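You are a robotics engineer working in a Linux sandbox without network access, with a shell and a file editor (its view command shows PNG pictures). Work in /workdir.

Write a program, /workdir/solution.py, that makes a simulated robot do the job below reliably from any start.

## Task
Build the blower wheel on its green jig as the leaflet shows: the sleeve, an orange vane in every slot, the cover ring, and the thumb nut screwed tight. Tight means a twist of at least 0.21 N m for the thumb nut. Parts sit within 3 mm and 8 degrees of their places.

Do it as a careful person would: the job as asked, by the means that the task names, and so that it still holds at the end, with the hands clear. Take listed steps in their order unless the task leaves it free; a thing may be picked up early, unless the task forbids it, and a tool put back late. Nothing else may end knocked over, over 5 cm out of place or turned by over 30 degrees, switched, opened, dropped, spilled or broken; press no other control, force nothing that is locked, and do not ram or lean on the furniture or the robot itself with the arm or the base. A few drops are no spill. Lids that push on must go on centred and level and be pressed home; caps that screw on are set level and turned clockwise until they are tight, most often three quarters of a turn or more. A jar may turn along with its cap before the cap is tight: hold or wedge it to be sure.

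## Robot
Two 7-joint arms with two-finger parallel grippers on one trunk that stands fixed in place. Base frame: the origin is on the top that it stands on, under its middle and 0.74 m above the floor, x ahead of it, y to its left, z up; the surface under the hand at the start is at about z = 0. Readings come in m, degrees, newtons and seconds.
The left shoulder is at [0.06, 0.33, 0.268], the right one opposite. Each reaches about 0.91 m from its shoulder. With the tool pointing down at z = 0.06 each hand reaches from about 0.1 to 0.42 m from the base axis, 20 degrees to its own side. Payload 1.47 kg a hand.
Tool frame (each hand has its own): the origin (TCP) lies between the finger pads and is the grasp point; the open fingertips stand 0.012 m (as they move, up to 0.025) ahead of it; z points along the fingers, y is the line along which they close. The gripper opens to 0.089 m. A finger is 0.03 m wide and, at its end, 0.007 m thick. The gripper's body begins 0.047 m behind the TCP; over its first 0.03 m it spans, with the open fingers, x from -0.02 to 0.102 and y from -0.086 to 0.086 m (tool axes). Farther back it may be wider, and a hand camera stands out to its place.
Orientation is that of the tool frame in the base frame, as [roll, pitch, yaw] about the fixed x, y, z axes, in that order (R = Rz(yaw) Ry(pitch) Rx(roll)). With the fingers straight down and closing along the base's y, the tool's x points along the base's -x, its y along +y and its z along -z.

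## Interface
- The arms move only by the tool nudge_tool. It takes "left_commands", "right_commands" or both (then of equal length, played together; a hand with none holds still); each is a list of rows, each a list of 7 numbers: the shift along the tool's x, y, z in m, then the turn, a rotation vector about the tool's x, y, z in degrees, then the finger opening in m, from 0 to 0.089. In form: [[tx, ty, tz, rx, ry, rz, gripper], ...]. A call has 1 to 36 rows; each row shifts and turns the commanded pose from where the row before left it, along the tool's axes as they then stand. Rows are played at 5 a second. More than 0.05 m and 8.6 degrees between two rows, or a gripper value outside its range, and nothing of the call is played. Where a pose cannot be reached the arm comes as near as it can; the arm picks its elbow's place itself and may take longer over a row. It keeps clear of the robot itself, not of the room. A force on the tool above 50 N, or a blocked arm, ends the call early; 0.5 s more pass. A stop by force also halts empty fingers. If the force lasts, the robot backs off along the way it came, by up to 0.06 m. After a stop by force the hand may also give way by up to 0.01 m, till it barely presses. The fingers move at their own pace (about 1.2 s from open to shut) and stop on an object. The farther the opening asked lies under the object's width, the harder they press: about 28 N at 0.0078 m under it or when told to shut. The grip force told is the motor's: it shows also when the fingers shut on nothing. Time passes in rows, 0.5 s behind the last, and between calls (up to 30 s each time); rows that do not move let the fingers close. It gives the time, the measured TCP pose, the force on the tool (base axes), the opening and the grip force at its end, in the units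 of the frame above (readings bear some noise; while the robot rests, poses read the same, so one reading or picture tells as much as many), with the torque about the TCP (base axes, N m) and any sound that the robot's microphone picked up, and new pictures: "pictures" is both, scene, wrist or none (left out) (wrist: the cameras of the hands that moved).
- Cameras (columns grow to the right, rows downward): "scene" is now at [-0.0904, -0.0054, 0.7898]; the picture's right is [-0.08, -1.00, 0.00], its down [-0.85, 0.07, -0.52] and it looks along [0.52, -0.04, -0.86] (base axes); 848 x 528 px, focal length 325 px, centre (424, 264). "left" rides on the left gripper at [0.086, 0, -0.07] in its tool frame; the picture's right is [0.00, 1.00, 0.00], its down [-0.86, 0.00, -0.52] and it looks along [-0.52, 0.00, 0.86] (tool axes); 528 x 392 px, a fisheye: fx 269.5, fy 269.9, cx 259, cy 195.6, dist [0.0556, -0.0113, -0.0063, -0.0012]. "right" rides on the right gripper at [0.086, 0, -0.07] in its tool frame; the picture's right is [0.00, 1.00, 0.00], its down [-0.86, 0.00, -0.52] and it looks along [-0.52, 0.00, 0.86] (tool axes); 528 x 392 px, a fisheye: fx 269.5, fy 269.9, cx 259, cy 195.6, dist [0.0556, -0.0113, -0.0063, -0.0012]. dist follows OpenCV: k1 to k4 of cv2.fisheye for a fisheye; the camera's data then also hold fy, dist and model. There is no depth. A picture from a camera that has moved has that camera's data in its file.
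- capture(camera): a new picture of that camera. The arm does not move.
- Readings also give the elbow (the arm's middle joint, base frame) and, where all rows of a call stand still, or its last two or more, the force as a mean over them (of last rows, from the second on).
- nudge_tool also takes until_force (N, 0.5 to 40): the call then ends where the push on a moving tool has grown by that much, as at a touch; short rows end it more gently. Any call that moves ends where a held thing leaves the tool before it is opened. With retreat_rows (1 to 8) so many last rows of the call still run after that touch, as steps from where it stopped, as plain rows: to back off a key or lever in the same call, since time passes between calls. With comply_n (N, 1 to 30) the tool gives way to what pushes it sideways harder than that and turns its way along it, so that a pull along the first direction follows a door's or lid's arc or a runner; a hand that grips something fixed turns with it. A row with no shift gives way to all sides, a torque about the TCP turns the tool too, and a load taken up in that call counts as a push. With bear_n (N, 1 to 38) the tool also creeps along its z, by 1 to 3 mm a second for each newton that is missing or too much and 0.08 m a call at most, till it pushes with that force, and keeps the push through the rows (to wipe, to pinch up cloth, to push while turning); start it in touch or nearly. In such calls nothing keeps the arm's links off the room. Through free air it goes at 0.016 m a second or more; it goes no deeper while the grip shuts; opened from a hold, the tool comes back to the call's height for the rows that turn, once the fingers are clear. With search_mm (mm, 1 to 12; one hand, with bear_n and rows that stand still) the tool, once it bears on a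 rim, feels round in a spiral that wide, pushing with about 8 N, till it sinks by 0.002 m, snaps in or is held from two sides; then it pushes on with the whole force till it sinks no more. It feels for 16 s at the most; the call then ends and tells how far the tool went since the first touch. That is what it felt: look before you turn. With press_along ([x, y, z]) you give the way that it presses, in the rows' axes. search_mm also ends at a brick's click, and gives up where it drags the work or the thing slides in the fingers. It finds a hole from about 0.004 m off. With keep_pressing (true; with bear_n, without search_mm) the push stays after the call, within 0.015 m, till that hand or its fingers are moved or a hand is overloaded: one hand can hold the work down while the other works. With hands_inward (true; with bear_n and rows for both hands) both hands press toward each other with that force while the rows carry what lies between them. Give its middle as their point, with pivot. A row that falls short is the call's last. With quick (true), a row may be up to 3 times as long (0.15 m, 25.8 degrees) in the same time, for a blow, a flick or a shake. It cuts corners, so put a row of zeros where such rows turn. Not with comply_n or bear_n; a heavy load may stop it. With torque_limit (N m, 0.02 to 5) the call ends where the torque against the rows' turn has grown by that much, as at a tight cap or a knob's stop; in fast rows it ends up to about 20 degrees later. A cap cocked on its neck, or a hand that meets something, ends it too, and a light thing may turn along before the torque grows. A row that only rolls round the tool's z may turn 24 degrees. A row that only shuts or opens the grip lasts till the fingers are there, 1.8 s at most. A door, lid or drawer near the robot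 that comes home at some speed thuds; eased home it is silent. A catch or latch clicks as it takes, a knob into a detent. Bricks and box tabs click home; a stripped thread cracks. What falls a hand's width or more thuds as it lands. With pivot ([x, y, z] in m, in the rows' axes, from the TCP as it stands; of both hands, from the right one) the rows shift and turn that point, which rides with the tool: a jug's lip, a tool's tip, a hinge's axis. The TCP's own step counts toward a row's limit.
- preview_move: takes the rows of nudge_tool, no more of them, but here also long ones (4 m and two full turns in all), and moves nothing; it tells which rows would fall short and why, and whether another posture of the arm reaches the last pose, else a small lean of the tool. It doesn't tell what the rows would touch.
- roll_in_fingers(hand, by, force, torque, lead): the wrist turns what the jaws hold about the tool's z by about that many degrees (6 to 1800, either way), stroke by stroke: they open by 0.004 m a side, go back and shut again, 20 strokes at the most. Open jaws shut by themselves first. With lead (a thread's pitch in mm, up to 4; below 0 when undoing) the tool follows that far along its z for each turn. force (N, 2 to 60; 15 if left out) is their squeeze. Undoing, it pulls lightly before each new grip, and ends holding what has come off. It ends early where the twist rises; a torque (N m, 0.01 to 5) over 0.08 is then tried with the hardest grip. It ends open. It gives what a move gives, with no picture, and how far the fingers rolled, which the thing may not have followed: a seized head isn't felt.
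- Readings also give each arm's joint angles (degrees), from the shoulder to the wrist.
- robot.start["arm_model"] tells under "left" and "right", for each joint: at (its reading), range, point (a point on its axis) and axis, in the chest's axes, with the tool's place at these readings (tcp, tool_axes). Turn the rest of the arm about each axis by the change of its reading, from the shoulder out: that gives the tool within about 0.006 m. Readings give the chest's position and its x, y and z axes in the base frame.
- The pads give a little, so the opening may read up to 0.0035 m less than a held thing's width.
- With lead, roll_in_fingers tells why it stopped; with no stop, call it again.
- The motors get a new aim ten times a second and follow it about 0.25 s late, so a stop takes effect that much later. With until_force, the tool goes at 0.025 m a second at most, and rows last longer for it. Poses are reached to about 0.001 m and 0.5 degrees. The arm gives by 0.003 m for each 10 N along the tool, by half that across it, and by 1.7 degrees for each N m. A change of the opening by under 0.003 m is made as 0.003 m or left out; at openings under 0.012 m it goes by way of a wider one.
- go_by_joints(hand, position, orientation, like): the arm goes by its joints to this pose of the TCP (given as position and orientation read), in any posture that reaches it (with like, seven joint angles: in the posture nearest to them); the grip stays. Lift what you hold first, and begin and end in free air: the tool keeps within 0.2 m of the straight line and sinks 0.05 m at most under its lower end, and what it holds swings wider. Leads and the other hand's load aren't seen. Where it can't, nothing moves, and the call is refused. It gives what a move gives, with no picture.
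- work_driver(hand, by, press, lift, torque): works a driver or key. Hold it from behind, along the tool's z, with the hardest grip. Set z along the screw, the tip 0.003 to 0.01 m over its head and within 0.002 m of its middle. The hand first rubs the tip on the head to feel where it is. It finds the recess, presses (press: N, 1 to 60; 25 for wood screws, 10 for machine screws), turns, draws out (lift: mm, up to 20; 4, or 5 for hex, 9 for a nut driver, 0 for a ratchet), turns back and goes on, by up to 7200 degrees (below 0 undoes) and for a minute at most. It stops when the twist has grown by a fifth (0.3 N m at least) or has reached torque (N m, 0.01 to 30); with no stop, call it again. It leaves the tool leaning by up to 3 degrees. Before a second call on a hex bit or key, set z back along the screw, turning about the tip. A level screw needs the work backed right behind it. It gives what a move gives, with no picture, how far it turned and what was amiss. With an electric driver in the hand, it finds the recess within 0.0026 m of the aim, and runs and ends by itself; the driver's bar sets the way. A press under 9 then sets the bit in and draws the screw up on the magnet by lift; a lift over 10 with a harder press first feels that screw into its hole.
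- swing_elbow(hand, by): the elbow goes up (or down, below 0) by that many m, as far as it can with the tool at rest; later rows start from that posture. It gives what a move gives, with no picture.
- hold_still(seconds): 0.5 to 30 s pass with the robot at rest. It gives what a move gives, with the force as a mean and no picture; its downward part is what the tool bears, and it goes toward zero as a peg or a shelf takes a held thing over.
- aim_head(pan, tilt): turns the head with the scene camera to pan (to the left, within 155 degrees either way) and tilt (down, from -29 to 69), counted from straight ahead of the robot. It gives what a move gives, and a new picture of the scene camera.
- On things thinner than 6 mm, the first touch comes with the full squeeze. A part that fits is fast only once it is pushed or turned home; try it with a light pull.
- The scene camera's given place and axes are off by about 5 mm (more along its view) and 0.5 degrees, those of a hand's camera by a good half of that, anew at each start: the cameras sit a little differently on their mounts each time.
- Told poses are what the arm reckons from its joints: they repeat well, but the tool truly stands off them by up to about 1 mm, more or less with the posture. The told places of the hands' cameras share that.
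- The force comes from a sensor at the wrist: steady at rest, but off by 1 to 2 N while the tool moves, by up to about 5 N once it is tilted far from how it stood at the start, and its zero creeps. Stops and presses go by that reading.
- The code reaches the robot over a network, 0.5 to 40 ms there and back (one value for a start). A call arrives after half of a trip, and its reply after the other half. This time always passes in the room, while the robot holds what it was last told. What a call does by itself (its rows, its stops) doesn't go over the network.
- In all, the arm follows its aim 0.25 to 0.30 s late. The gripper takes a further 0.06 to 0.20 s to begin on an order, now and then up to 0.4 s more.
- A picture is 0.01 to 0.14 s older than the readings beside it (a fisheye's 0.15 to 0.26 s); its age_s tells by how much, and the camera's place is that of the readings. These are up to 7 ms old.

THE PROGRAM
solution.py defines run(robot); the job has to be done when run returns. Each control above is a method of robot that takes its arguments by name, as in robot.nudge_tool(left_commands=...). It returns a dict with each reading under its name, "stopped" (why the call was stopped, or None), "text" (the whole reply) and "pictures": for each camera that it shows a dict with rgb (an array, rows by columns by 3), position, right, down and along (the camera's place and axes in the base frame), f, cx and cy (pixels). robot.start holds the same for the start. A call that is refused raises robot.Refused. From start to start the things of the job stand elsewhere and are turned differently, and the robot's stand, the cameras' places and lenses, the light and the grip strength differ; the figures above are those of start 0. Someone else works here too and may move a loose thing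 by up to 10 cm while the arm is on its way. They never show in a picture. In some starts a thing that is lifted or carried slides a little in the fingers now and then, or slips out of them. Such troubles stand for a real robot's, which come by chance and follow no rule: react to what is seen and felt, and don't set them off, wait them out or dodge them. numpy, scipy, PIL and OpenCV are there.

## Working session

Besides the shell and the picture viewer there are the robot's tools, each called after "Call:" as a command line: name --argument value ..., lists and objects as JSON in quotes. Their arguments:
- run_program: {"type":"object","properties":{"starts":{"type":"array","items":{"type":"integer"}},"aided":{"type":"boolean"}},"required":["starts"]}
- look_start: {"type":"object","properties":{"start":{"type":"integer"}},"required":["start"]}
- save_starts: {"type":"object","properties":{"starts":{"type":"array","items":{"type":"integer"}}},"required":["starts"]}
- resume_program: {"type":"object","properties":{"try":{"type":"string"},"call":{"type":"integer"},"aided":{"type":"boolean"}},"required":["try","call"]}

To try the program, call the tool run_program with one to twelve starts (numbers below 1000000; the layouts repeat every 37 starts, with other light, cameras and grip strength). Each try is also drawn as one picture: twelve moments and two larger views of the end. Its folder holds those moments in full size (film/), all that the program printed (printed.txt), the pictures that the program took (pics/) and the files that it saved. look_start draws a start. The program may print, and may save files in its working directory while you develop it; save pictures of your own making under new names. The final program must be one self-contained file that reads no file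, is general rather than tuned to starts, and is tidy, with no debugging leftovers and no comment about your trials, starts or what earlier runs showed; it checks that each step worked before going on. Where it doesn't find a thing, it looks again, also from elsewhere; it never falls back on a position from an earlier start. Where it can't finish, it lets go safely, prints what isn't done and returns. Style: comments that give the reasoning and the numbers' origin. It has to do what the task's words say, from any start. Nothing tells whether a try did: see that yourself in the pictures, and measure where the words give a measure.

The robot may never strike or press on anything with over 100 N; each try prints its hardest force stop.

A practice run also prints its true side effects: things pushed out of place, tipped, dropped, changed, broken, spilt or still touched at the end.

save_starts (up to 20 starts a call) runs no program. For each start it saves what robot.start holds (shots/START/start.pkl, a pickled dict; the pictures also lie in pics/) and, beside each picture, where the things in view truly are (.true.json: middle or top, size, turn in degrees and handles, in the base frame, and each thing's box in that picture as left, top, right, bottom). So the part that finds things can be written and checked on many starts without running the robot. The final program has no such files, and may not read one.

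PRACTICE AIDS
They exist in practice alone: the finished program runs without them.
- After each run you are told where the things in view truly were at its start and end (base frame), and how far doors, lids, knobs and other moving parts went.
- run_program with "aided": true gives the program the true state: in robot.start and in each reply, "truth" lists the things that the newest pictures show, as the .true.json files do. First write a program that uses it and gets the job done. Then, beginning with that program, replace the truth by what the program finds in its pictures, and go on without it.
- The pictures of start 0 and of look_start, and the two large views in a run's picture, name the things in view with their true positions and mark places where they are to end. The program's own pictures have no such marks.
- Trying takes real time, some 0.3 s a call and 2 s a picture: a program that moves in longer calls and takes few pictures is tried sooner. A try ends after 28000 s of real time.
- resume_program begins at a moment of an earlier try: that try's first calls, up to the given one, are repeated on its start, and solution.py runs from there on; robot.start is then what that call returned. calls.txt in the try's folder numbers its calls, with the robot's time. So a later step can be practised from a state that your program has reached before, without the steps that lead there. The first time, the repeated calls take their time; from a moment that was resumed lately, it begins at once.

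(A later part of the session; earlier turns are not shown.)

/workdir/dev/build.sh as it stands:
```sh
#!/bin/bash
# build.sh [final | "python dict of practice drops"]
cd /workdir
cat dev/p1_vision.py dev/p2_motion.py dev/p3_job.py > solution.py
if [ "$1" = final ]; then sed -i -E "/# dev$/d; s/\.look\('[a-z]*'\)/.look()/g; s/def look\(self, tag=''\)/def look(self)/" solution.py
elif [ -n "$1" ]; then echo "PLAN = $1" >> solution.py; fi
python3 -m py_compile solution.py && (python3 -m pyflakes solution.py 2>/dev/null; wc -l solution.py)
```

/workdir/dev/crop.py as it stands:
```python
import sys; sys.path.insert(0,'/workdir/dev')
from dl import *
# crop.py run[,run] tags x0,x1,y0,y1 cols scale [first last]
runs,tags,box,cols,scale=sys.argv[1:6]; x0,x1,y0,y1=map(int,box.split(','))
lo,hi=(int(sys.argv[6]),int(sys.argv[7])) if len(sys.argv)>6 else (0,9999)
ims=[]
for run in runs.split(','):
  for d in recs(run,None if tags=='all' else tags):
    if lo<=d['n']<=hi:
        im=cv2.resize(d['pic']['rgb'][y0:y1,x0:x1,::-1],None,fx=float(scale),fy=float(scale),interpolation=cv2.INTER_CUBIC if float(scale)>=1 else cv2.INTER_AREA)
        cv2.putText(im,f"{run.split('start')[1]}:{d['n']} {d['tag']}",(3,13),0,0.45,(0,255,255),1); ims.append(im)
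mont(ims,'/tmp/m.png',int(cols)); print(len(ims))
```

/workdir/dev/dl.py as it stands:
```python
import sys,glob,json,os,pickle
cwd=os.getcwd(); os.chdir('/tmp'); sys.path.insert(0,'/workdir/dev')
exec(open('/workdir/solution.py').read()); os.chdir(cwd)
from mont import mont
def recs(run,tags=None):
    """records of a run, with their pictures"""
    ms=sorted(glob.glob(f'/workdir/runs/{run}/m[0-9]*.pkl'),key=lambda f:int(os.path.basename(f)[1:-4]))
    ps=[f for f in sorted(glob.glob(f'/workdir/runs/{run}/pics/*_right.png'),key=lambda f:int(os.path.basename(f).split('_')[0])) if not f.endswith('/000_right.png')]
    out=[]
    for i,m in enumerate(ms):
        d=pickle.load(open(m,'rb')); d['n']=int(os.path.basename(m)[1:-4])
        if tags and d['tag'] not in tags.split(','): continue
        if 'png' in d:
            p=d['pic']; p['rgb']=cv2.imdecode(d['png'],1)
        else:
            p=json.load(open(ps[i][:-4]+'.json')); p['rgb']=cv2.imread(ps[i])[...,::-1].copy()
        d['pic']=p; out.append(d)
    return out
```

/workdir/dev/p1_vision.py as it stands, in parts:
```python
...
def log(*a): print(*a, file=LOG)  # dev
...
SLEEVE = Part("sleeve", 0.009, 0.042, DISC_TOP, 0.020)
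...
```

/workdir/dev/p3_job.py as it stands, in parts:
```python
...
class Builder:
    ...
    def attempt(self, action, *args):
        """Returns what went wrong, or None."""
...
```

Call:
run_program --starts '[57,38,41,43,46,48,52,55,59,62]' --aided true

```text
start 57: the program ran to its end; ended at 1335 s after 571 calls; force stops 0; side effects: none; picture: runs/042_start57/film.png
truly, at the start (base frame, m): orange vane middle [0.234, -0.313, 0.027], turned 0.0 degrees; orange vane middle [0.234, -0.351, 0.027], turned 0.0 degrees; orange vane middle [0.234, -0.389, 0.027], turned 0.0 degrees; orange vane middle [0.234, -0.427, 0.027], turned 0.0 degrees; orange vane middle [0.29, -0.313, 0.027], turned 0.0 degrees; orange vane middle [0.29, -0.351, 0.027], turned 0.0 degrees; orange vane middle [0.29, -0.389, 0.027], turned 0.0 degrees; orange vane middle [0.29, -0.427, 0.027], turned 0.0 degrees; orange vane middle [0.346, -0.313, 0.027], turned 0.0 degrees; orange vane middle [0.346, -0.351, 0.027], turned 0.0 degrees; orange vane middle [0.346, -0.389, 0.027], turned 0.0 degrees; orange vane middle [0.346, -0.427, 0.027], turned 0.0 degrees; spacer sleeve middle [0.413, -0.253, 0.021], turned -71.0 degrees; cover ring middle [0.322, 0.017, 0.009], turned -2.0 degrees; thumb nut middle [0.183, -0.301, 0.007], turned -88.0 degrees; leaflet middle [0.563, -0.196, 0.133], turned -91.0 degrees
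truly, at the end (base frame, m): orange vane middle [0.278, -0.117, 0.046], turned 123.0 degrees; orange vane middle [0.248, -0.124, 0.046], turned -27.0 degrees; orange vane middle [0.273, -0.233, 0.046], turned -57.0 degrees; orange vane middle [0.302, -0.226, 0.046], turned -27.0 degrees; orange vane middle [0.324, -0.206, 0.046], turned -177.0 degrees; orange vane middle [0.333, -0.178, 0.046], turned 33.0 degrees; orange vane middle [0.326, -0.148, 0.046], turned 63.0 degrees; orange vane middle [0.306, -0.126, 0.046], turned 92.0 degrees; orange vane middle [0.226, -0.144, 0.046], turned 3.0 degrees; orange vane middle [0.217, -0.172, 0.046], turned 32.0 degrees; orange vane middle [0.224, -0.202, 0.046], turned 62.0 degrees; orange vane middle [0.244, -0.224, 0.046], turned 93.0 degrees; spacer sleeve middle [0.275, -0.175, 0.046], turned -110.0 degrees; cover ring middle [0.276, -0.175, 0.075], turned 26.0 degrees; thumb nut middle [0.275, -0.175, 0.091], turned -22.0 degrees; wheel disc middle [0.275, -0.175, 0.053], turned -92.0 degrees
Trouble: dev.
Trouble: dev.
Trouble: dev.
Trouble: the cover ring is no longer where it was seen.
Trouble: dev.
The wheel is built and the thumb nut is tight.

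start 38: the program ran to its end; ended at 1026 s after 448 calls; force stops 0; side effects: none; picture: runs/042_start38/film.png
truly, at the start (base frame, m): orange vane middle [0.234, -0.363, 0.027], turned 0.0 degrees; orange vane middle [0.234, -0.401, 0.027], turned 0.0 degrees; orange vane middle [0.234, -0.439, 0.027], turned 0.0 degrees; orange vane middle [0.234, -0.477, 0.027], turned 0.0 degrees; orange vane middle [0.29, -0.363, 0.027], turned 0.0 degrees; orange vane middle [0.29, -0.401, 0.027], turned 0.0 degrees; orange vane middle [0.29, -0.439, 0.027], turned 0.0 degrees; orange vane middle [0.29, -0.477, 0.027], turned 0.0 degrees; orange vane middle [0.346, -0.363, 0.027], turned 0.0 degrees; orange vane middle [0.346, -0.401, 0.027], turned 0.0 degrees; orange vane middle [0.346, -0.439, 0.027], turned 0.0 degrees; orange vane middle [0.346, -0.477, 0.027], turned 0.0 degrees; spacer sleeve middle [0.393, -0.149, 0.021], turned 23.0 degrees; cover ring middle [0.333, -0.003, 0.009], turned -174.0 degrees; thumb nut middle [0.124, -0.433, 0.007], turned -49.0 degrees; leaflet middle [0.571, -0.246, 0.133], turned -93.0 degrees
truly, at the end (base frame, m): orange vane middle [0.273, -0.167, 0.046], turned 127.0 degrees; orange vane middle [0.276, -0.283, 0.046], turned -53.0 degrees; orange vane middle [0.305, -0.274, 0.046], turned 157.0 degrees; orange vane middle [0.325, -0.194, 0.046], turned 67.0 degrees; orange vane middle [0.326, -0.253, 0.046], turned 7.0 degrees; orange vane middle [0.333, -0.223, 0.046], turned 37.0 degrees; orange vane middle [0.303, -0.174, 0.046], turned 97.0 degrees; orange vane middle [0.224, -0.198, 0.046], turned 7.0 degrees; orange vane middle [0.245, -0.176, 0.046], turned -24.0 degrees; orange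 vane middle [0.217, -0.227, 0.046], turned 37.0 degrees; orange vane middle [0.226, -0.255, 0.046], turned 67.0 degrees; orange vane middle [0.247, -0.276, 0.046], turned 97.0 degrees; spacer sleeve middle [0.275, -0.225, 0.046], turned 95.0 degrees; cover ring middle [0.275, -0.225, 0.075], turned 148.0 degrees; thumb nut middle [0.275, -0.225, 0.091], turned 31.0 degrees; wheel disc middle [0.275, -0.225, 0.053], turned -88.0 degrees
Trouble: dev.
Trouble: dev.
Trouble: dev.
Trouble: dev.
The wheel is built and the thumb nut is tight.

start 41: the program ran to its end; ended at 1746 s after 913 calls; force stops 0; side effects: bw disc was pushed out of place; picture: runs/042_start41/film.png
truly, at the start (base frame, m): orange vane middle [0.234, -0.313, 0.027], turned 0.0 degrees; orange vane middle [0.234, -0.351, 0.027], turned 0.0 degrees; orange vane middle [0.234, -0.389, 0.027], turned 0.0 degrees; orange vane middle [0.234, -0.427, 0.027], turned 0.0 degrees; orange vane middle [0.29, -0.313, 0.027], turned 0.0 degrees; orange vane middle [0.29, -0.351, 0.027], turned 0.0 degrees; orange vane middle [0.29, -0.389, 0.027], turned 0.0 degrees; orange vane middle [0.29, -0.427, 0.027], turned 0.0 degrees; orange vane middle [0.346, -0.313, 0.027], turned 0.0 degrees; orange vane middle [0.346, -0.351, 0.027], turned 0.0 degrees; orange vane middle [0.346, -0.389, 0.027], turned 0.0 degrees; orange vane middle [0.346, -0.427, 0.027], turned 0.0 degrees; spacer sleeve middle [0.125, -0.127, 0.021], turned -48.0 degrees; cover ring middle [0.26, 0.029, 0.009], turned -79.0 degrees; thumb nut middle [0.486, -0.347, 0.007], turned 107.0 degrees; leaflet middle [0.505, -0.074, 0.133], turned -85.0 degrees
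truly, at the end (base frame, m): orange vane middle [0.253, 0.066, 0.037], turned 146.0 degrees; orange vane middle [0.229, 0.048, 0.037], turned 176.0 degrees; orange vane middle [0.295, -0.041, 0.037], turned 146.0 degrees; orange vane middle [0.319, -0.024, 0.037], turned -4.0 degrees; orange vane middle [0.331, 0.003, 0.037], turned 26.0 degrees; orange vane middle [0.328, 0.033, 0.037], turned -124.0 degrees; orange vane middle [0.31, 0.058, 0.037], turned 86.0 degrees; orange vane middle [0.283, 0.069, 0.037], turned 116.0 degrees; orange vane middle [0.217, 0.021, 0.037], turned 26.0 degrees; orange vane middle [0.22, -0.009, 0.037], turned 56.0 degrees; orange vane middle [0.238, -0.033, 0.037], turned 86.0 degrees; orange vane middle [0.265, -0.045, 0.037], turned 116.0 degrees; spacer sleeve middle [0.274, 0.012, 0.037], turned -99.0 degrees; cover ring middle [0.274, 0.012, 0.067], turned -69.0 degrees; thumb nut middle [0.274, 0.012, 0.089], turned -137.0 degrees; wheel disc middle [0.274, 0.012, 0.044], turned -69.0 degrees
Trouble: dev.
Trouble: the sleeve cannot be found or reached.
Trouble: it slipped out of the fingers.
Trouble: it slipped out of the fingers.
Trouble: it slipped out of the fingers.
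Trouble: dev.
Trouble: a slot is empty.
Trouble: dev.
Trouble: dev.
Trouble: the thumb nut cannot be found or reached.
Trouble: the thumb nut cannot be found or reached.
Trouble: the thumb nut cannot be found or reached.
Trouble: the thumb nut cannot be found or reached.
Trouble: the thumb nut cannot be found or reached.
Trouble: the thumb nut cannot be found or reached.
Trouble: the thumb nut cannot be found or reached.
Given up because the thumb nut cannot be found or reached. Not done: screwing the thumb nut tight.

start 43: the program ran to its end; ended at 964 s after 506 calls; force stops 0; side effects: none; picture: runs/042_start43/film.png
truly, at the start (base frame, m): orange vane middle [0.234, -0.363, 0.027], turned 0.0 degrees; orange vane middle [0.234, -0.401, 0.027], turned 0.0 degrees; orange vane middle [0.234, -0.439, 0.027], turned 0.0 degrees; orange vane middle [0.234, -0.477, 0.027], turned 0.0 degrees; orange vane middle [0.29, -0.363, 0.027], turned 0.0 degrees; orange vane middle [0.29, -0.401, 0.027], turned 0.0 degrees; orange vane middle [0.29, -0.439, 0.027], turned 0.0 degrees; orange vane middle [0.29, -0.477, 0.027], turned 0.0 degrees; orange vane middle [0.346, -0.363, 0.027], turned 0.0 degrees; orange vane middle [0.346, -0.401, 0.027], turned 0.0 degrees; orange vane middle [0.346, -0.439, 0.027], turned 0.0 degrees; orange vane middle [0.346, -0.477, 0.027], turned 0.0 degrees; spacer sleeve middle [0.199, -0.116, 0.021], turned -164.0 degrees; cover ring middle [0.317, -0.033, 0.009], turned 8.0 degrees; thumb nut middle [0.413, -0.407, 0.007], turned -93.0 degrees; leaflet middle [0.557, -0.143, 0.133], turned -84.0 degrees
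truly, at the end (base frame, m): orange vane middle [0.275, -0.167, 0.046], turned 126.0 degrees; orange vane middle [0.275, -0.283, 0.046], turned -55.0 degrees; orange vane middle [0.304, -0.275, 0.046], turned -25.0 degrees; orange vane middle [0.325, -0.196, 0.046], turned 65.0 degrees; orange vane middle [0.325, -0.254, 0.046], turned -175.0 degrees; orange vane middle [0.333, -0.225, 0.046], turned 35.0 degrees; orange vane middle [0.302, -0.175, 0.046], turned 95.0 degrees; orange vane middle [0.225, -0.196, 0.046], turned 5.0 degrees; orange vane middle [0.246, -0.175, 0.046], turned -25.0 degrees; orange vane middle [0.217, -0.225, 0.046], turned 35.0 degrees; orange vane middle [0.225, -0.254, 0.046], turned 65.0 degrees; orange vane middle [0.246, -0.276, 0.046], turned 95.0 degrees; spacer sleeve middle [0.274, -0.225, 0.046], turned 127.0 degrees; cover ring middle [0.306, -0.158, 0.068], turned 5.0 degrees; thumb nut middle [0.413, -0.407, 0.007], turned -93.0 degrees; wheel disc middle [0.275, -0.225, 0.053], turned -90.0 degrees
Trouble: dev.
Trouble: dev.
Trouble: dev.
Trouble: the cover ring cannot be found or reached.
Trouble: the cover ring cannot be found or reached.
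Trouble: the cover ring cannot be found or reached.
Trouble: the cover ring cannot be found or reached.
Trouble: the cover ring cannot be found or reached.
Trouble: the cover ring cannot be found or reached.
Trouble: the cover ring cannot be found or reached.
Given up because the cover ring cannot be found or reached. Not done: setting the cover ring, turning its spokes as shown, screwing the thumb nut tight.

start 46: the program ran to its end; ended at 350 s after 202 calls; force stops 0; side effects: none; picture: runs/042_start46/film.png
truly, at the start (base frame, m): orange vane middle [0.184, -0.313, 0.027], turned 0.0 degrees; orange vane middle [0.184, -0.351, 0.027], turned 0.0 degrees; orange vane middle [0.184, -0.389, 0.027], turned 0.0 degrees; orange vane middle [0.184, -0.427, 0.027], turned 0.0 degrees; orange vane middle [0.24, -0.313, 0.027], turned 0.0 degrees; orange vane middle [0.24, -0.351, 0.027], turned 0.0 degrees; orange vane middle [0.24, -0.389, 0.027], turned 0.0 degrees; orange vane middle [0.24, -0.427, 0.027], turned 0.0 degrees; orange vane middle [0.296, -0.313, 0.027], turned 0.0 degrees; orange vane middle [0.296, -0.351, 0.027], turned 0.0 degrees; orange vane middle [0.296, -0.389, 0.027], turned 0.0 degrees; orange vane middle [0.296, -0.427, 0.027], turned 0.0 degrees; spacer sleeve middle [0.381, -0.421, 0.021], turned 21.0 degrees; cover ring middle [0.281, 0.044, 0.009], turned -137.0 degrees; thumb nut middle [0.114, -0.222, 0.007], turned -53.0 degrees; leaflet middle [0.523, -0.168, 0.133], turned -89.0 degrees
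truly, at the end (base frame, m): orange vane middle [0.184, -0.313, 0.027], turned 0.0 degrees; orange vane middle [0.184, -0.351, 0.027], turned 0.0 degrees; orange vane middle [0.184, -0.389, 0.027], turned 0.0 degrees; orange vane middle [0.184, -0.427, 0.027], turned 0.0 degrees; orange vane middle [0.24, -0.313, 0.027], turned 0.0 degrees; orange vane middle [0.24, -0.351, 0.027], turned 0.0 degrees; orange vane middle [0.24, -0.389, 0.027], turned 0.0 degrees; orange vane middle [0.24, -0.427, 0.027], turned 0.0 degrees; orange vane middle [0.296, -0.313, 0.027], turned 0.0 degrees; orange vane middle [0.296, -0.351, 0.027], turned 0.0 degrees; orange vane middle [0.296, -0.389, 0.027], turned 0.0 degrees; orange vane middle [0.296, -0.427, 0.027], turned 0.0 degrees; spacer sleeve middle [0.225, -0.175, 0.046], turned 65.0 degrees; cover ring middle [0.281, 0.044, 0.009], turned -137.0 degrees; thumb nut middle [0.114, -0.222, 0.007], turned -53.0 degrees; wheel disc middle [0.225, -0.175, 0.053], turned -90.0 degrees
Trouble: dev.
Trouble: the fingers meet something on their way round the thumb nut.
Trouble: the fingers meet something on their way round the thumb nut.
Trouble: the fingers meet something on their way round the thumb nut.
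Trouble: the fingers meet something on their way round the thumb nut.
Trouble: the fingers meet something on their way round the thumb nut.
Trouble: the fingers meet something on their way round the thumb nut.
Trouble: the fingers meet something on their way round the thumb nut.
Trouble: the fingers meet something on their way round the thumb nut.
Given up because the fingers meet something on their way round the thumb nut. Not done: keeping the nut in reach, setting the vanes, setting the cover ring, turning its spokes as shown, screwing the thumb nut tight.

start 48: the program ran to its end; ended at 1123 s after 612 calls; force stops 0; side effects: none; picture: runs/042_start48/film.png
truly, at the start (base frame, m): orange vane middle [0.234, -0.313, 0.027], turned 0.0 degrees; orange vane middle [0.234, -0.351, 0.027], turned 0.0 degrees; orange vane middle [0.234, -0.389, 0.027], turned 0.0 degrees; orange vane middle [0.234, -0.427, 0.027], turned 0.0 degrees; orange vane middle [0.29, -0.313, 0.027], turned 0.0 degrees; orange vane middle [0.29, -0.351, 0.027], turned 0.0 degrees; orange vane middle [0.29, -0.389, 0.027], turned 0.0 degrees; orange vane middle [0.29, -0.427, 0.027], turned 0.0 degrees; orange vane middle [0.346, -0.313, 0.027], turned 0.0 degrees; orange vane middle [0.346, -0.351, 0.027], turned 0.0 degrees; orange vane middle [0.346, -0.389, 0.027], turned 0.0 degrees; orange vane middle [0.346, -0.427, 0.027], turned 0.0 degrees; spacer sleeve middle [0.422, -0.23, 0.021], turned 78.0 degrees; cover ring middle [0.312, 0.036, 0.009], turned 83.0 degrees; thumb nut middle [0.421, -0.13, 0.007], turned -155.0 degrees; leaflet middle [0.569, -0.175, 0.133], turned -90.0 degrees
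truly, at the end (base frame, m): orange vane middle [0.275, -0.117, 0.046], turned 124.0 degrees; orange vane middle [0.247, -0.125, 0.046], turned -25.0 degrees; orange vane middle [0.277, -0.233, 0.046], turned -55.0 degrees; orange vane middle [0.305, -0.225, 0.046], turned -25.0 degrees; orange vane middle [0.326, -0.204, 0.046], turned -175.0 degrees; orange vane middle [0.333, -0.175, 0.046], turned 35.0 degrees; orange vane middle [0.325, -0.146, 0.046], turned 65.0 degrees; orange vane middle [0.304, -0.124, 0.046], turned 94.0 degrees; orange vane middle [0.225, -0.146, 0.046], turned 6.0 degrees; orange vane middle [0.217, -0.175, 0.046], turned 34.0 degrees; orange vane middle [0.225, -0.204, 0.046], turned 65.0 degrees; orange vane middle [0.246, -0.225, 0.046], turned 94.0 degrees; spacer sleeve middle [0.275, -0.175, 0.046], turned 50.0 degrees; cover ring middle [0.312, 0.036, 0.009], turned 83.0 degrees; thumb nut middle [0.421, -0.13, 0.007], turned -155.0 degrees; wheel disc middle [0.275, -0.175, 0.053], turned -90.0 degrees
Trouble: dev.
Trouble: dev.
Trouble: a slot is empty.
Trouble: a fallen vane cannot be found or reached.
Trouble: a fallen vane cannot be found or reached.
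Trouble: a fallen vane cannot be found or reached.
Trouble: a fallen vane cannot be found or reached.
Trouble: a fallen vane cannot be found or reached.
Trouble: a fallen vane cannot be found or reached.
Trouble: a fallen vane cannot be found or reached.
Given up because a fallen vane cannot be found or reached. Not done: setting the vanes, setting the cover ring, turning its spokes as shown, screwing the thumb nut tight.

start 52: the program ran to its end; ended at 1131 s after 649 calls; force stops 0; side effects: bw disc was pushed out of place; picture: runs/042_start52/film.png
truly, at the start (base frame, m): orange vane middle [0.234, -0.263, 0.027], turned 0.0 degrees; orange vane middle [0.234, -0.301, 0.027], turned 0.0 degrees; orange vane middle [0.234, -0.339, 0.027], turned 0.0 degrees; orange vane middle [0.234, -0.377, 0.027], turned 0.0 degrees; orange vane middle [0.29, -0.263, 0.027], turned 0.0 degrees; orange vane middle [0.29, -0.301, 0.027], turned 0.0 degrees; orange vane middle [0.29, -0.339, 0.027], turned 0.0 degrees; orange vane middle [0.29, -0.377, 0.027], turned 0.0 degrees; orange vane middle [0.346, -0.263, 0.027], turned 0.0 degrees; orange vane middle [0.346, -0.301, 0.027], turned 0.0 degrees; orange vane middle [0.346, -0.339, 0.027], turned 0.0 degrees; orange vane middle [0.346, -0.377, 0.027], turned 0.0 degrees; spacer sleeve middle [0.425, 0.013, 0.021], turned -102.0 degrees; cover ring middle [0.305, 0.055, 0.009], turned 12.0 degrees; thumb nut middle [0.39, -0.217, 0.007], turned 84.0 degrees; hanger spine middle [0.385, -0.55, 0.015], turned 0.0 degrees
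truly, at the end (base frame, m): orange vane middle [0.349, 0.021, 0.037], turned -12.0 degrees; orange vane middle [0.27, 0.106, 0.037], turned -12.0 degrees; orange vane middle [0.297, 0.119, 0.037], turned 138.0 degrees; orange vane middle [0.322, 0.007, 0.037], turned 138.0 degrees; orange vane middle [0.327, 0.118, 0.037], turned 108.0 degrees; orange vane middle [0.366, 0.076, 0.037], turned 48.0 degrees; orange vane middle [0.365, 0.046, 0.037], turned 18.0 degrees; orange vane middle [0.352, 0.103, 0.037], turned 78.0 degrees; orange vane middle [0.293, 0.008, 0.037], turned 108.0 degrees; orange vane middle [0.253, 0.05, 0.037], turned 48.0 degrees; orange vane middle [0.254, 0.08, 0.037], turned 18.0 degrees; orange vane middle [0.267, 0.023, 0.037], turned 78.0 degrees; spacer sleeve middle [0.309, 0.063, 0.037], turned -114.0 degrees; cover ring middle [0.31, 0.063, 0.067], turned 43.0 degrees; thumb nut middle [0.31, 0.063, 0.089], turned 103.0 degrees; wheel disc middle [0.31, 0.063, 0.044], turned -77.0 degrees
Trouble: dev.
Trouble: dev.
Trouble: dev.
Trouble: dev.
Trouble: the thumb nut cannot be found or reached.
Trouble: the thumb nut cannot be found or reached.
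Trouble: the thumb nut cannot be found or reached.
Trouble: the thumb nut cannot be found or reached.
Trouble: the thumb nut cannot be found or reached.
Trouble: the thumb nut cannot be found or reached.
Trouble: the thumb nut cannot be found or reached.
Given up because the thumb nut cannot be found or reached. Not done: screwing the thumb nut tight.

start 55: the program ran to its end; ended at 1449 s after 651 calls; force stops 0; side effects: none; picture: runs/042_start55/film.png
truly, at the start (base frame, m): orange vane middle [0.234, -0.263, 0.027], turned 0.0 degrees; orange vane middle [0.234, -0.301, 0.027], turned 0.0 degrees; orange vane middle [0.234, -0.339, 0.027], turned 0.0 degrees; orange vane middle [0.234, -0.377, 0.027], turned 0.0 degrees; orange vane middle [0.29, -0.263, 0.027], turned 0.0 degrees; orange vane middle [0.29, -0.301, 0.027], turned 0.0 degrees; orange vane middle [0.29, -0.339, 0.027], turned 0.0 degrees; orange vane middle [0.29, -0.377, 0.027], turned 0.0 degrees; orange vane middle [0.346, -0.263, 0.027], turned 0.0 degrees; orange vane middle [0.346, -0.301, 0.027], turned 0.0 degrees; orange vane middle [0.346, -0.339, 0.027], turned 0.0 degrees; orange vane middle [0.346, -0.377, 0.027], turned 0.0 degrees; spacer sleeve middle [0.384, -0.322, 0.021], turned -122.0 degrees; cover ring middle [0.315, 0.063, 0.009], turned 170.0 degrees; thumb nut middle [0.446, -0.43, 0.007], turned -13.0 degrees; leaflet middle [0.563, -0.152, 0.133], turned -91.0 degrees
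truly, at the end (base frame, m): orange vane middle [0.302, -0.176, 0.046], turned -27.0 degrees; orange vane middle [0.248, -0.074, 0.046], turned -27.0 degrees; orange vane middle [0.277, -0.067, 0.046], turned 123.0 degrees; orange vane middle [0.273, -0.183, 0.046], turned -57.0 degrees; orange vane middle [0.306, -0.075, 0.046], turned 93.0 degrees; orange vane middle [0.333, -0.127, 0.046], turned 33.0 degrees; orange vane middle [0.325, -0.156, 0.046], turned 3.0 degrees; orange vane middle [0.327, -0.098, 0.046], turned 63.0 degrees; orange vane middle [0.244, -0.174, 0.046], turned 93.0 degrees; orange vane middle [0.217, -0.123, 0.046], turned 33.0 degrees; orange vane middle [0.226, -0.094, 0.046], turned 3.0 degrees; orange vane middle [0.224, -0.152, 0.046], turned 63.0 degrees; spacer sleeve middle [0.276, -0.125, 0.046], turned -12.0 degrees; cover ring middle [0.275, -0.125, 0.075], turned 148.0 degrees; thumb nut middle [0.275, -0.125, 0.091], turned 16.0 degrees; wheel disc middle [0.275, -0.125, 0.053], turned -92.0 degrees
Trouble: dev.
Trouble: dev.
Trouble: it slipped out of the fingers.
Trouble: it slipped out of the fingers.
Trouble: dev.
Trouble: the cover ring is no longer where it was seen.
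Trouble: dev.
The wheel is built and the thumb nut is tight.

start 59: the program ran to its end; ended at 1105 s after 647 calls; force stops 1, the hardest at 67 N; side effects: bw disc was pushed out of place; picture: runs/042_start59/film.png
truly, at the start (base frame, m): orange vane middle [0.234, -0.313, 0.027], turned 0.0 degrees; orange vane middle [0.234, -0.351, 0.027], turned 0.0 degrees; orange vane middle [0.234, -0.389, 0.027], turned 0.0 degrees; orange vane middle [0.234, -0.427, 0.027], turned 0.0 degrees; orange vane middle [0.29, -0.313, 0.027], turned 0.0 degrees; orange vane middle [0.29, -0.351, 0.027], turned 0.0 degrees; orange vane middle [0.29, -0.389, 0.027], turned 0.0 degrees; orange vane middle [0.29, -0.427, 0.027], turned 0.0 degrees; orange vane middle [0.346, -0.313, 0.027], turned 0.0 degrees; orange vane middle [0.346, -0.351, 0.027], turned 0.0 degrees; orange vane middle [0.346, -0.389, 0.027], turned 0.0 degrees; orange vane middle [0.346, -0.427, 0.027], turned 0.0 degrees; spacer sleeve middle [0.435, 0.002, 0.021], turned 162.0 degrees; cover ring middle [0.249, 0.038, 0.009], turned -177.0 degrees; thumb nut middle [0.434, -0.425, 0.007], turned 133.0 degrees; leaflet middle [0.569, -0.175, 0.133], turned -90.0 degrees
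truly, at the end (base frame, m): orange vane middle [0.291, 0.066, 0.037], turned 143.0 degrees; orange vane middle [0.266, 0.05, 0.037], turned -7.0 degrees; orange vane middle [0.326, -0.043, 0.037], turned -37.0 degrees; orange vane middle [0.351, -0.027, 0.037], turned 173.0 degrees; orange vane middle [0.365, -0.001, 0.037], turned 23.0 degrees; orange vane middle [0.363, 0.029, 0.037], turned 53.0 degrees; orange vane middle [0.347, 0.054, 0.037], turned 83.0 degrees; orange vane middle [0.321, 0.067, 0.037], turned 113.0 degrees; orange vane middle [0.252, 0.023, 0.037], turned 23.0 degrees; orange vane middle [0.253, -0.007, 0.037], turned 53.0 degrees; orange vane middle [0.27, -0.032, 0.037], turned 83.0 degrees; orange vane middle [0.297, -0.045, 0.037], turned 113.0 degrees; spacer sleeve middle [0.308, 0.011, 0.037], turned 122.0 degrees; cover ring middle [0.309, 0.011, 0.067], turned 166.0 degrees; thumb nut middle [0.309, 0.011, 0.089], turned -171.0 degrees; wheel disc middle [0.309, 0.011, 0.044], turned -72.0 degrees
Trouble: dev.
Trouble: dev.
Trouble: dev.
Trouble: dev.
Trouble: a move was cut short (stopped in row 13 (right hand): the force on the tool passed its limit at 67 N (the readings are from after the stop); the commanded pose is now the measured one).
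Trouble: the thumb nut cannot be found or reached.
Trouble: the thumb nut cannot be found or reached.
Trouble: the thumb nut cannot be found or reached.
Trouble: the thumb nut cannot be found or reached.
Trouble: the thumb nut cannot be found or reached.
Trouble: the thumb nut cannot be found or reached.
Trouble: the thumb nut cannot be found or reached.
Given up because the thumb nut cannot be found or reached. Not done: screwing the thumb nut tight.

start 62: the program ran to its end; ended at 1196 s after 507 calls; force stops 0; side effects: none; picture: runs/042_start62/film.png
truly, at the start (base frame, m): orange vane middle [0.234, -0.313, 0.027], turned 0.0 degrees; orange vane middle [0.234, -0.351, 0.027], turned 0.0 degrees; orange vane middle [0.234, -0.389, 0.027], turned 0.0 degrees; orange vane middle [0.234, -0.427, 0.027], turned 0.0 degrees; orange vane middle [0.29, -0.313, 0.027], turned 0.0 degrees; orange vane middle [0.29, -0.351, 0.027], turned 0.0 degrees; orange vane middle [0.29, -0.389, 0.027], turned 0.0 degrees; orange vane middle [0.29, -0.427, 0.027], turned 0.0 degrees; orange vane middle [0.346, -0.313, 0.027], turned 0.0 degrees; orange vane middle [0.346, -0.351, 0.027], turned 0.0 degrees; orange vane middle [0.346, -0.389, 0.027], turned 0.0 degrees; orange vane middle [0.346, -0.427, 0.027], turned 0.0 degrees; spacer sleeve middle [0.386, -0.087, 0.021], turned 138.0 degrees; cover ring middle [0.312, 0.073, 0.009], turned -169.0 degrees; thumb nut middle [0.39, -0.476, 0.007], turned -89.0 degrees; leaflet middle [0.547, -0.167, 0.133], turned -92.0 degrees
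truly, at the end (base frame, m): orange vane middle [0.275, -0.117, 0.046], turned 125.0 degrees; orange vane middle [0.246, -0.125, 0.046], turned -25.0 degrees; orange vane middle [0.276, -0.233, 0.046], turned -55.0 degrees; orange vane middle [0.304, -0.225, 0.046], turned -25.0 degrees; orange vane middle [0.326, -0.204, 0.046], turned 5.0 degrees; orange vane middle [0.333, -0.174, 0.046], turned 36.0 degrees; orange vane middle [0.325, -0.146, 0.046], turned 65.0 degrees; orange vane middle [0.304, -0.124, 0.046], turned 96.0 degrees; orange vane middle [0.225, -0.146, 0.046], turned 5.0 degrees; orange vane middle [0.217, -0.176, 0.046], turned 35.0 degrees; orange vane middle [0.225, -0.204, 0.046], turned 65.0 degrees; orange vane middle [0.247, -0.226, 0.046], turned 95.0 degrees; spacer sleeve middle [0.275, -0.175, 0.046], turned 149.0 degrees; cover ring middle [0.275, -0.174, 0.075], turned 149.0 degrees; thumb nut middle [0.275, -0.175, 0.091], turned 82.0 degrees; wheel disc middle [0.275, -0.175, 0.053], turned -89.0 degrees
Trouble: dev.
Trouble: dev.
Trouble: dev.
Trouble: dev.
The wheel is built and the thumb nut is tight.
```

```bash
cd /workdir; grep -B1 -A7 "dev drop" runs/042_start52/log.txt | tail -9 | cut -c1-170; echo; grep -n -B12 -m1 "TROUBLE the fingers meet" runs/042_start46/log.txt | cut -c1-250; echo; grep -E "^(NOTE|TROUBLE|   count)" runs/042_start48/log.txt | cut -c1-260 | sed -n '8,30p'; echo;  grep -E "^(NOTE|TROUBLE|TRUE)" runs/042_start43/log.txt | cut -c1-200 | tail -14
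```

```text
   shift thumb nut [-0.25 -0.62  0.  ] [1.0, 0.8333333333333334] 0.0289 slid -0.24
NOTE dev drop 27 [ 275.4 -124.7  120.1] 0.0289
TROUBLE dev
  389 t=758 p=[ 275.  -124.8  132.6] y=44 l=0 e=[-0.4 -0.1  0.5] F=[-0.9  0.4 -2.8] T=[-0.07 -0.13  0.  ] op=0.0289 q7=30.4 
  390 t=761 p=[310.4  66.8  88.8] y=58 l=0 e=[ 2.4  4.3 10.8] F=[ 0.  -2.4 20.5] T=[-0.21 -0.18 -0.02] op=0.0275 q7=28.2 
  391 t=762 p=[310.4  67.2  86.3] y=58 l=0 e=[ 2.4  4.7 44.3] F=[-0.9  1.1 -1.6] T=[-0.12 -0.08 -0.01] op=0.0272 q7=29.1 stopped in row 5 (right hand): the force on the t
  392 t=763 p=[310.4  67.2  86.3] y=58 l=-1 e=[0. 0. 0.] F=[-0.7  1.   0.2] T=[-0.15 -0.11 -0.01] op=0.0384 q7=29.1 
  393 t=764 p=[310.4  67.  164.1] y=58 l=-1 e=[ 0.  -0.2 -0.9] F=[-0.9  0.7  0.1] T=[-0.12 -0.15  0.  ] op=0.0384 q7=23.4 
  394 t=769 p=[350.4  90.2 250.1] y=0 l=0 e=[0.4 0.2 0.1] F=[-0.8  0.6 -0.1] T=[-0.09 -0.13 -0.01] op=0.0887 q7=70.2 

43-  35 t=74 p=[ 225.3 -174.9  144.7] y=43 l=0 e=[ 0.4  0.3 -0.3] F=[-0.1  0.1  0.2] T=[-0.02 -0.02  0.01] op=0.0339 q7=-11.9 
44-  36 t=80 p=[ 224.8 -175.    83.2] y=43 l=0 e=[-0.1  0.2  0.2] F=[ 0.  -0.1  0.2] T=[0.01 0.01 0.01] op=0.0339 q7=-12.0 
45-  37 t=82 p=[ 224.8 -175.    83.2] y=43 l=0 e=[-0.1  0.1  0.1] F=[0.3 0.  0. ] T=[0.01 0.05 0.01] op=0.0168 q7=-12.0 
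46-  38 t=83 p=[ 224.8 -175.    83.2] y=43 l=0 e=[-0.1  0.1  0.1] F=[ 0.2 -0.1  0.2] T=[0.02 0.04 0.01] op=0.0288 q7=-12.0 
47-NOTE nut hemmed in
48-  40 t=85 p=[ 224.3 -175.1  164.3] y=43 l=0 e=[-0.6  0.1 -0.7] F=[ 0.1 -0.2 -0.5] T=[ 0.03  0.02 -0.01] op=0.0288 q7=-11.7 
49-  41 t=88 p=[ 118.8 -217.5   91.1] y=45 l=14 e=[ 0.2 -0.4  0.2] F=[ 0.  -0.1  0.2] T=[ 0.01  0.02 -0.01] op=0.0487 q7=-3.4 
50-  42 look hover
51-   sight thumb nut [ 114.31 -221.43   14.  ] [0.44 0.22 0.  ] 0.7 0.93
52-  43 t=89 p=[ 118.8 -217.6   81.2] y=45 l=14 e=[-0.2 -0.7  0.3] F=[ 0.1 -0.1  0.1] T=[ 0.01  0.04 -0.01] op=0.0487 q7=-3.4 
53-NOTE askew [-0.1  0.1 -0.2] time_s: 90.0 left_position: [0.2495, 0.4501, 0.3402] left_orientation: [-179.8, 0.0, 0.0] left_wrist_force: [-0.5, -0.3, 0.0] left_ft_torque: [0.06, -0.08, 0.01] left_opening: 0.0888 left_grip_force: 0.1 left_joint angl
54-  44 t=90 p=[ 119.  -217.    76.6] y=45 l=14 e=[-0.  -0.1 45.7] F=[-0.1 -0.1  0. ] T=[0.01 0.02 0.  ] op=0.0487 q7=-3.4 
55:TROUBLE the fingers meet something on their way round the thumb nut

NOTE spots [[307.0, -293.0]]
NOTE fit [ 296.87 -292.85    5.89] len [ 1.   -0.01  0.01] n [ 0.01 -0.29 -0.96] 1.0 0.99 [200, 164, 168]
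NOTE pinch  ax 2 lean -15 roll 0 op 54.0 short 1.0 beyond 3.12
NOTE fit [390.05 -79.91   1.16] len [ 0.14  0.99 -0.01] n [0.02 0.   1.  ] 1.0 0.97 [182, 196, 178]
NOTE pinch ready ax 0 lean -15 roll 0 op 38.0 short 0.08 beyond 2.37
NOTE vise 0.0019 [ 0.5 -1.1  0.7]
   count [[1.0, 0.9, 0.7], [1.0, 0.9, 0.9], [1.0, 0.5, 0.6], [1.0, 0.9, 1.0], [0.3, 0.7, 1.0], [0.9, 0.2, 1.0], [1.0, 0.1, 1.0], [1.0, 1.0, 1.0], [0.9, 1.0, 0.5], [0.0, 0.8, 0.0], [0.7, 1.0, 0.4], [1.0, 1.0, 0.6]]
TROUBLE a slot is empty
   count [[0.0, 0.0, 0.0], [0.0, 0.0, 0.0], [0.0, 0.0, 0.0], [0.0, 0.0, 0.0], [0.0, 0.0, 0.0], [0.0, 0.0, 0.0], [0.0, 0.0, 0.0], [0.0, 0.0, 0.0], [0.0, 0.0, 0.0], [0.0, 0.0, 0.0], [0.0, 0.0, 0.0], [0.0, 0.0, 0.0]]
   count [[1.0, 0.9, 0.7], [1.0, 0.9, 0.9], [1.0, 0.5, 0.7], [1.0, 0.9, 1.0], [0.3, 0.6, 1.0], [0.8, 0.2, 1.0], [1.0, 0.1, 1.0], [1.0, 0.9, 1.0], [1.0, 1.0, 0.5], [0.1, 0.9, 0.0], [0.6, 1.0, 0.7], [1.0, 1.0, 0.6]]
NOTE racked 0 filled 11
NOTE spots [[259.0, -242.0]]
NOTE fit [ 329.9  -185.4   223.62] len [-0.24  0.97  0.05] n [-0.9  -0.25  0.36] 1.0 0.0 [0, 77, 0]
TROUBLE a fallen vane cannot be found or reached
   count [[0.0, 0.0, 0.0], [0.0, 0.0, 0.0], [0.0, 0.0, 0.0], [0.0, 0.0, 0.0], [0.0, 0.0, 0.0], [0.0, 0.0, 0.0], [0.0, 0.0, 0.0], [0.0, 0.0, 0.0], [0.0, 0.0, 0.0], [0.0, 0.0, 0.0], [0.0, 0.0, 0.0], [0.0, 0.0, 0.0]]
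   count [[1.0, 1.0, 0.7], [1.0, 0.9, 0.9], [1.0, 0.4, 0.7], [1.0, 1.0, 1.0], [0.4, 0.7, 1.0], [0.9, 0.0, 1.0], [1.0, 0.2, 1.0], [1.0, 1.0, 1.0], [0.9, 1.0, 0.4], [0.0, 0.9, 0.0], [0.7, 1.0, 0.6], [1.0, 1.0, 0.6]]
NOTE racked 0 filled 11
NOTE spots [[259.0, -248.0], [244.0, -296.0]]
NOTE fit [ 343.96 -231.92  223.42] len [-0.38  0.89  0.24] n [-0.72 -0.45  0.52] 1.0 0.0 [0, 74, 0]
TROUBLE a fallen vane cannot be found or reached
   count [[0.0, 0.0, 0.0], [0.0, 0.0, 0.0], [0.0, 0.0, 0.0], [0.0, 0.0, 0.0], [0.0, 0.0, 0.0], [0.0, 0.0, 0.0], [0.0, 0.0, 0.0], [0.0, 0.0, 0.0], [0.0, 0.0, 0.0], [0.0, 0.0, 0.0], [0.0, 0.0, 0.0], [0.0, 0.0, 0.0]]
   count [[0.7, 1.0, 1.0], [0.9, 1.0, 1.0], [0.6, 0.5, 1.0], [1.0, 1.0, 1.0], [1.0, 0.7, 0.4], [1.0, 0.1, 0.8], [1.0, 0.1, 1.0], [1.0, 1.0, 1.0], [0.5, 1.0, 0.9], [0.0, 0.8, 0.0], [0.4, 1.0, 0.6], [0.7, 1.0, 1.0]]
NOTE racked 0 filled 11

TRUE [([306.0, -158.0, 68.0], 5.0, 57)]
TROUBLE the cover ring cannot be found or reached
NOTE spots []
NOTE ring [ 231.62 -237.92   58.45] 50.4 [ 19. -47.] 0.05 [0.45, 0.0, 0.0]
TRUE [([306.0, -158.0, 68.0], 5.0, 57)]
NOTE ring [ 313.7 -144.    26. ] 63.1 [ 7. 63.] 0.05 [0.0, 0.28, 0.0]
TRUE [([306.0, -158.0, 68.0], 5.0, 57)]
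TROUBLE the cover ring cannot be found or reached
NOTE spots []
NOTE ring [ 316.9  -146.42   20.  ] 58.9 [-42.  41.] 0.05 [0.0, 0.27, 0.0]
TRUE [([306.0, -158.0, 68.0], 5.0, 57)]
NOTE ring [ 240.16 -250.13   52.89] 12.7 [  5. -12.] 0.04 [0.47, 0.38, 0.0]
TRUE [([306.0, -158.0, 68.0], 5.0, 57)]
TROUBLE the cover ring cannot be found or reached
```

```bash
cd /workdir; grep -E "^44 " runs/042_start46/calls.txt | cut -c1-300; sed -n 1,200p runs/042_start46/log.txt | grep -E "hover|TROUBLE|askew|e=\[.* [0-9][0-9]\.[0-9]\]" | cut -c1-120 | head -12; cat > /tmp/t_nut.py <<'EOF'
def test(b):
    b.mounted=[SLEEVE]
    h=b.hand
    t=b.attempt(b.free_nut); log('NOTE', t, h.reply['text'])
EOF
python3 dev/mk.py 042_start46:42 /tmp/t_nut.py; python3 dev/crop.py 042_start43 round 60,470,0,392 6 0.6 $(grep "look round" runs/042_start43/log.txt | tail -6 | head -1 | awk '{print $1}') 9999
```

```text
44 90.0 s nudge_tool
  21 look hover
TROUBLE dev
  42 look hover
NOTE askew [-0.1  0.1 -0.2] time_s: 90.0 left_position: [0.2495, 0.4501, 0.3402] left_orientation: [-179.8, 0.0, 0.0] le
  44 t=90 p=[ 119.  -217.    76.6] y=45 l=14 e=[-0.  -0.1 45.7] F=[-0.1 -0.1  0. ] T=[0.01 0.02 0.  ] op=0.0487 q7=-3.4 
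TROUBLE the fingers meet something on their way round the thumb nut
  64 look hover
NOTE askew [-0.3 -0.1  0.1] time_s: 126.8 left_position: [0.2496, 0.45, 0.3401] left_orientation: [-179.8, 0.0, 0.0] lef
TROUBLE the fingers meet something on their way round the thumb nut
  86 look hover
NOTE askew [-0.2  0.  -0.1] time_s: 163.2 left_position: [0.2495, 0.45, 0.3402] left_orientation: [-179.8, 0.0, 0.0] lef
  88 t=163 p=[ 119.5 -217.4   76.3] y=45 l=14 e=[ 0.5  0.1 45.7] F=[-0.2 -0.3  0. ] T=[ 0.04 -0.01  0.  ] op=0.0487 q7=-
6
```

Call:
resume_program --try "042_start46" --call 42

```text
start 46: the program ran to its end; ended at 124 s after 21 calls; force stops 0; side effects: none; picture: runs/043_start46/film.png
truly, at the start (base frame, m): orange vane middle [0.184, -0.313, 0.027], turned 0.0 degrees; orange vane middle [0.184, -0.351, 0.027], turned 0.0 degrees; orange vane middle [0.184, -0.389, 0.027], turned 0.0 degrees; orange vane middle [0.184, -0.427, 0.027], turned 0.0 degrees; orange vane middle [0.24, -0.313, 0.027], turned 0.0 degrees; orange vane middle [0.24, -0.351, 0.027], turned 0.0 degrees; orange vane middle [0.24, -0.389, 0.027], turned 0.0 degrees; orange vane middle [0.24, -0.427, 0.027], turned 0.0 degrees; orange vane middle [0.296, -0.313, 0.027], turned 0.0 degrees; orange vane middle [0.296, -0.351, 0.027], turned 0.0 degrees; orange vane middle [0.296, -0.389, 0.027], turned 0.0 degrees; orange vane middle [0.296, -0.427, 0.027], turned 0.0 degrees; spacer sleeve middle [0.381, -0.421, 0.021], turned 21.0 degrees; cover ring middle [0.281, 0.044, 0.009], turned -137.0 degrees; thumb nut middle [0.114, -0.222, 0.007], turned -53.0 degrees; leaflet middle [0.523, -0.168, 0.133], turned -89.0 degrees
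truly, at the end (base frame, m): orange vane middle [0.184, -0.313, 0.027], turned 0.0 degrees; orange vane middle [0.184, -0.351, 0.027], turned 0.0 degrees; orange vane middle [0.184, -0.389, 0.027], turned 0.0 degrees; orange vane middle [0.184, -0.427, 0.027], turned 0.0 degrees; orange vane middle [0.24, -0.313, 0.027], turned 0.0 degrees; orange vane middle [0.24, -0.351, 0.027], turned 0.0 degrees; orange vane middle [0.24, -0.389, 0.027], turned 0.0 degrees; orange vane middle [0.24, -0.427, 0.027], turned 0.0 degrees; orange vane middle [0.296, -0.313, 0.027], turned 0.0 degrees; orange vane middle [0.296, -0.351, 0.027], turned 0.0 degrees; orange vane middle [0.296, -0.389, 0.027], turned 0.0 degrees; orange vane middle [0.296, -0.427, 0.027], turned 0.0 degrees; spacer sleeve middle [0.225, -0.175, 0.046], turned 65.0 degrees; cover ring middle [0.281, 0.044, 0.009], turned -137.0 degrees; thumb nut middle [0.114, -0.222, 0.007], turned -53.0 degrees; wheel disc middle [0.225, -0.175, 0.053], turned -90.0 degrees
Trouble: the fingers meet something on their way round the thumb nut.
```

```bash
cd /workdir; tail -42 runs/043_start46/log.txt | cut -c1-400 | grep -v "^left\|^chest\|^head"
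```

```text
  49 look survey
thumb nut [(0.74, 0.74, np.float64(122.0), np.float64(-221.0))]
NOTE spots [[122.0, -221.0]]
  51 t=104 p=[ 169.5 -138.8  165. ] y=-55 l=0 e=[0.1 0.4 0. ] F=[-0.1  0.1  0.3] T=[-0.02  0.    0.01] op=0.0888 q7=87.4 
  52 look round
  54 t=109 p=[ 169.8 -139.2  165.4] y=60 l=0 e=[ 0.4 -0.   0.4] F=[-0.2  0.2  0. ] T=[-0.03 -0.02  0.  ] op=0.0888 q7=-7.7 
  55 look round
  57 t=115 p=[ 169.3 -139.   165.2] y=175 l=0 e=[-0.1  0.2  0.2] F=[ 0.  -0.1 -0.1] T=[0.02 0.   0.01] op=0.0888 q7=-102.3 
  58 look round
NOTE upright [(0.47, 1.0), (0.43, 0.72), (0.72, 0.92)]
NOTE upright [(0.57, 1.0), (0.33, 0.72), (0.78, 0.85)]
TRUE []
NOTE nut hemmed in
  60 t=122 p=[ 118.5 -218.3   90.9] y=45 l=14 e=[-0.  -0.8  0.3] F=[-0.2  0.   0.2] T=[ 0.   -0.02 -0.01] op=0.0487 q7=3.4 
  61 look hover
   sight thumb nut [ 114.23 -221.83   13.71] [0.27 0.03 0.  ] 0.87 0.95
  62 t=123 p=[ 118.6 -217.9   80.3] y=45 l=14 e=[-0.2 -0.4 -0.3] F=[-0.2 -0.1  0.2] T=[ 0.02 -0.01 -0.01] op=0.0487 q7=-0.2 
NOTE askew [-0.  -0.1 -0.2] time_s: 123.5 left_position: [0.2498, 0.4499, 0.3405] left_orientation: [-179.8, 0.0, 0.0] left_wrist_force: [-0.2, -0.4, 0.1] left_ft_torque: [0.07, -0.03, 0.01] left_opening: 0.0888 left_grip_force: 0.1 left_joint angles: [-19.4, -50.7, -7.3, 137.8, -5.8, 92
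  63 t=124 p=[ 119.6 -217.2   77.6] y=45 l=14 e=[ 0.8  0.3 47. ] F=[-0.1 -0.3  0.4] T=[ 0.05 -0.01 -0.02] op=0.0487 q7=-4.0 
TROUBLE the fingers meet something on their way round the thumb nut
NOTE the fingers meet something on their way round the thumb nut time_s: 123.5
right_position: [0.1196, -0.2172, 0.0776]
right_orientation: [-180.0, 14.1, 45.2]
right_wrist_force: [-0.1, -0.3, 0.4]
right_ft_torque: [0.05, -0.01, -0.02]
right_opening: 0.0487
right_grip_force: 0.0
right_joint angles: [41.1, -56.7, 23.7, 180.9, 22.8, 69.9, -4.0]
right_elbow: [-0.1189, -0.458, 0.469]
right hand out of reach, approached as far as the arm can: row 2 (row 2: the arm would meet the robot's body; short by 0.003 m and 0.0 degrees)
right joints allow a turn about the tool's z of: [0.0, -160.0]
```

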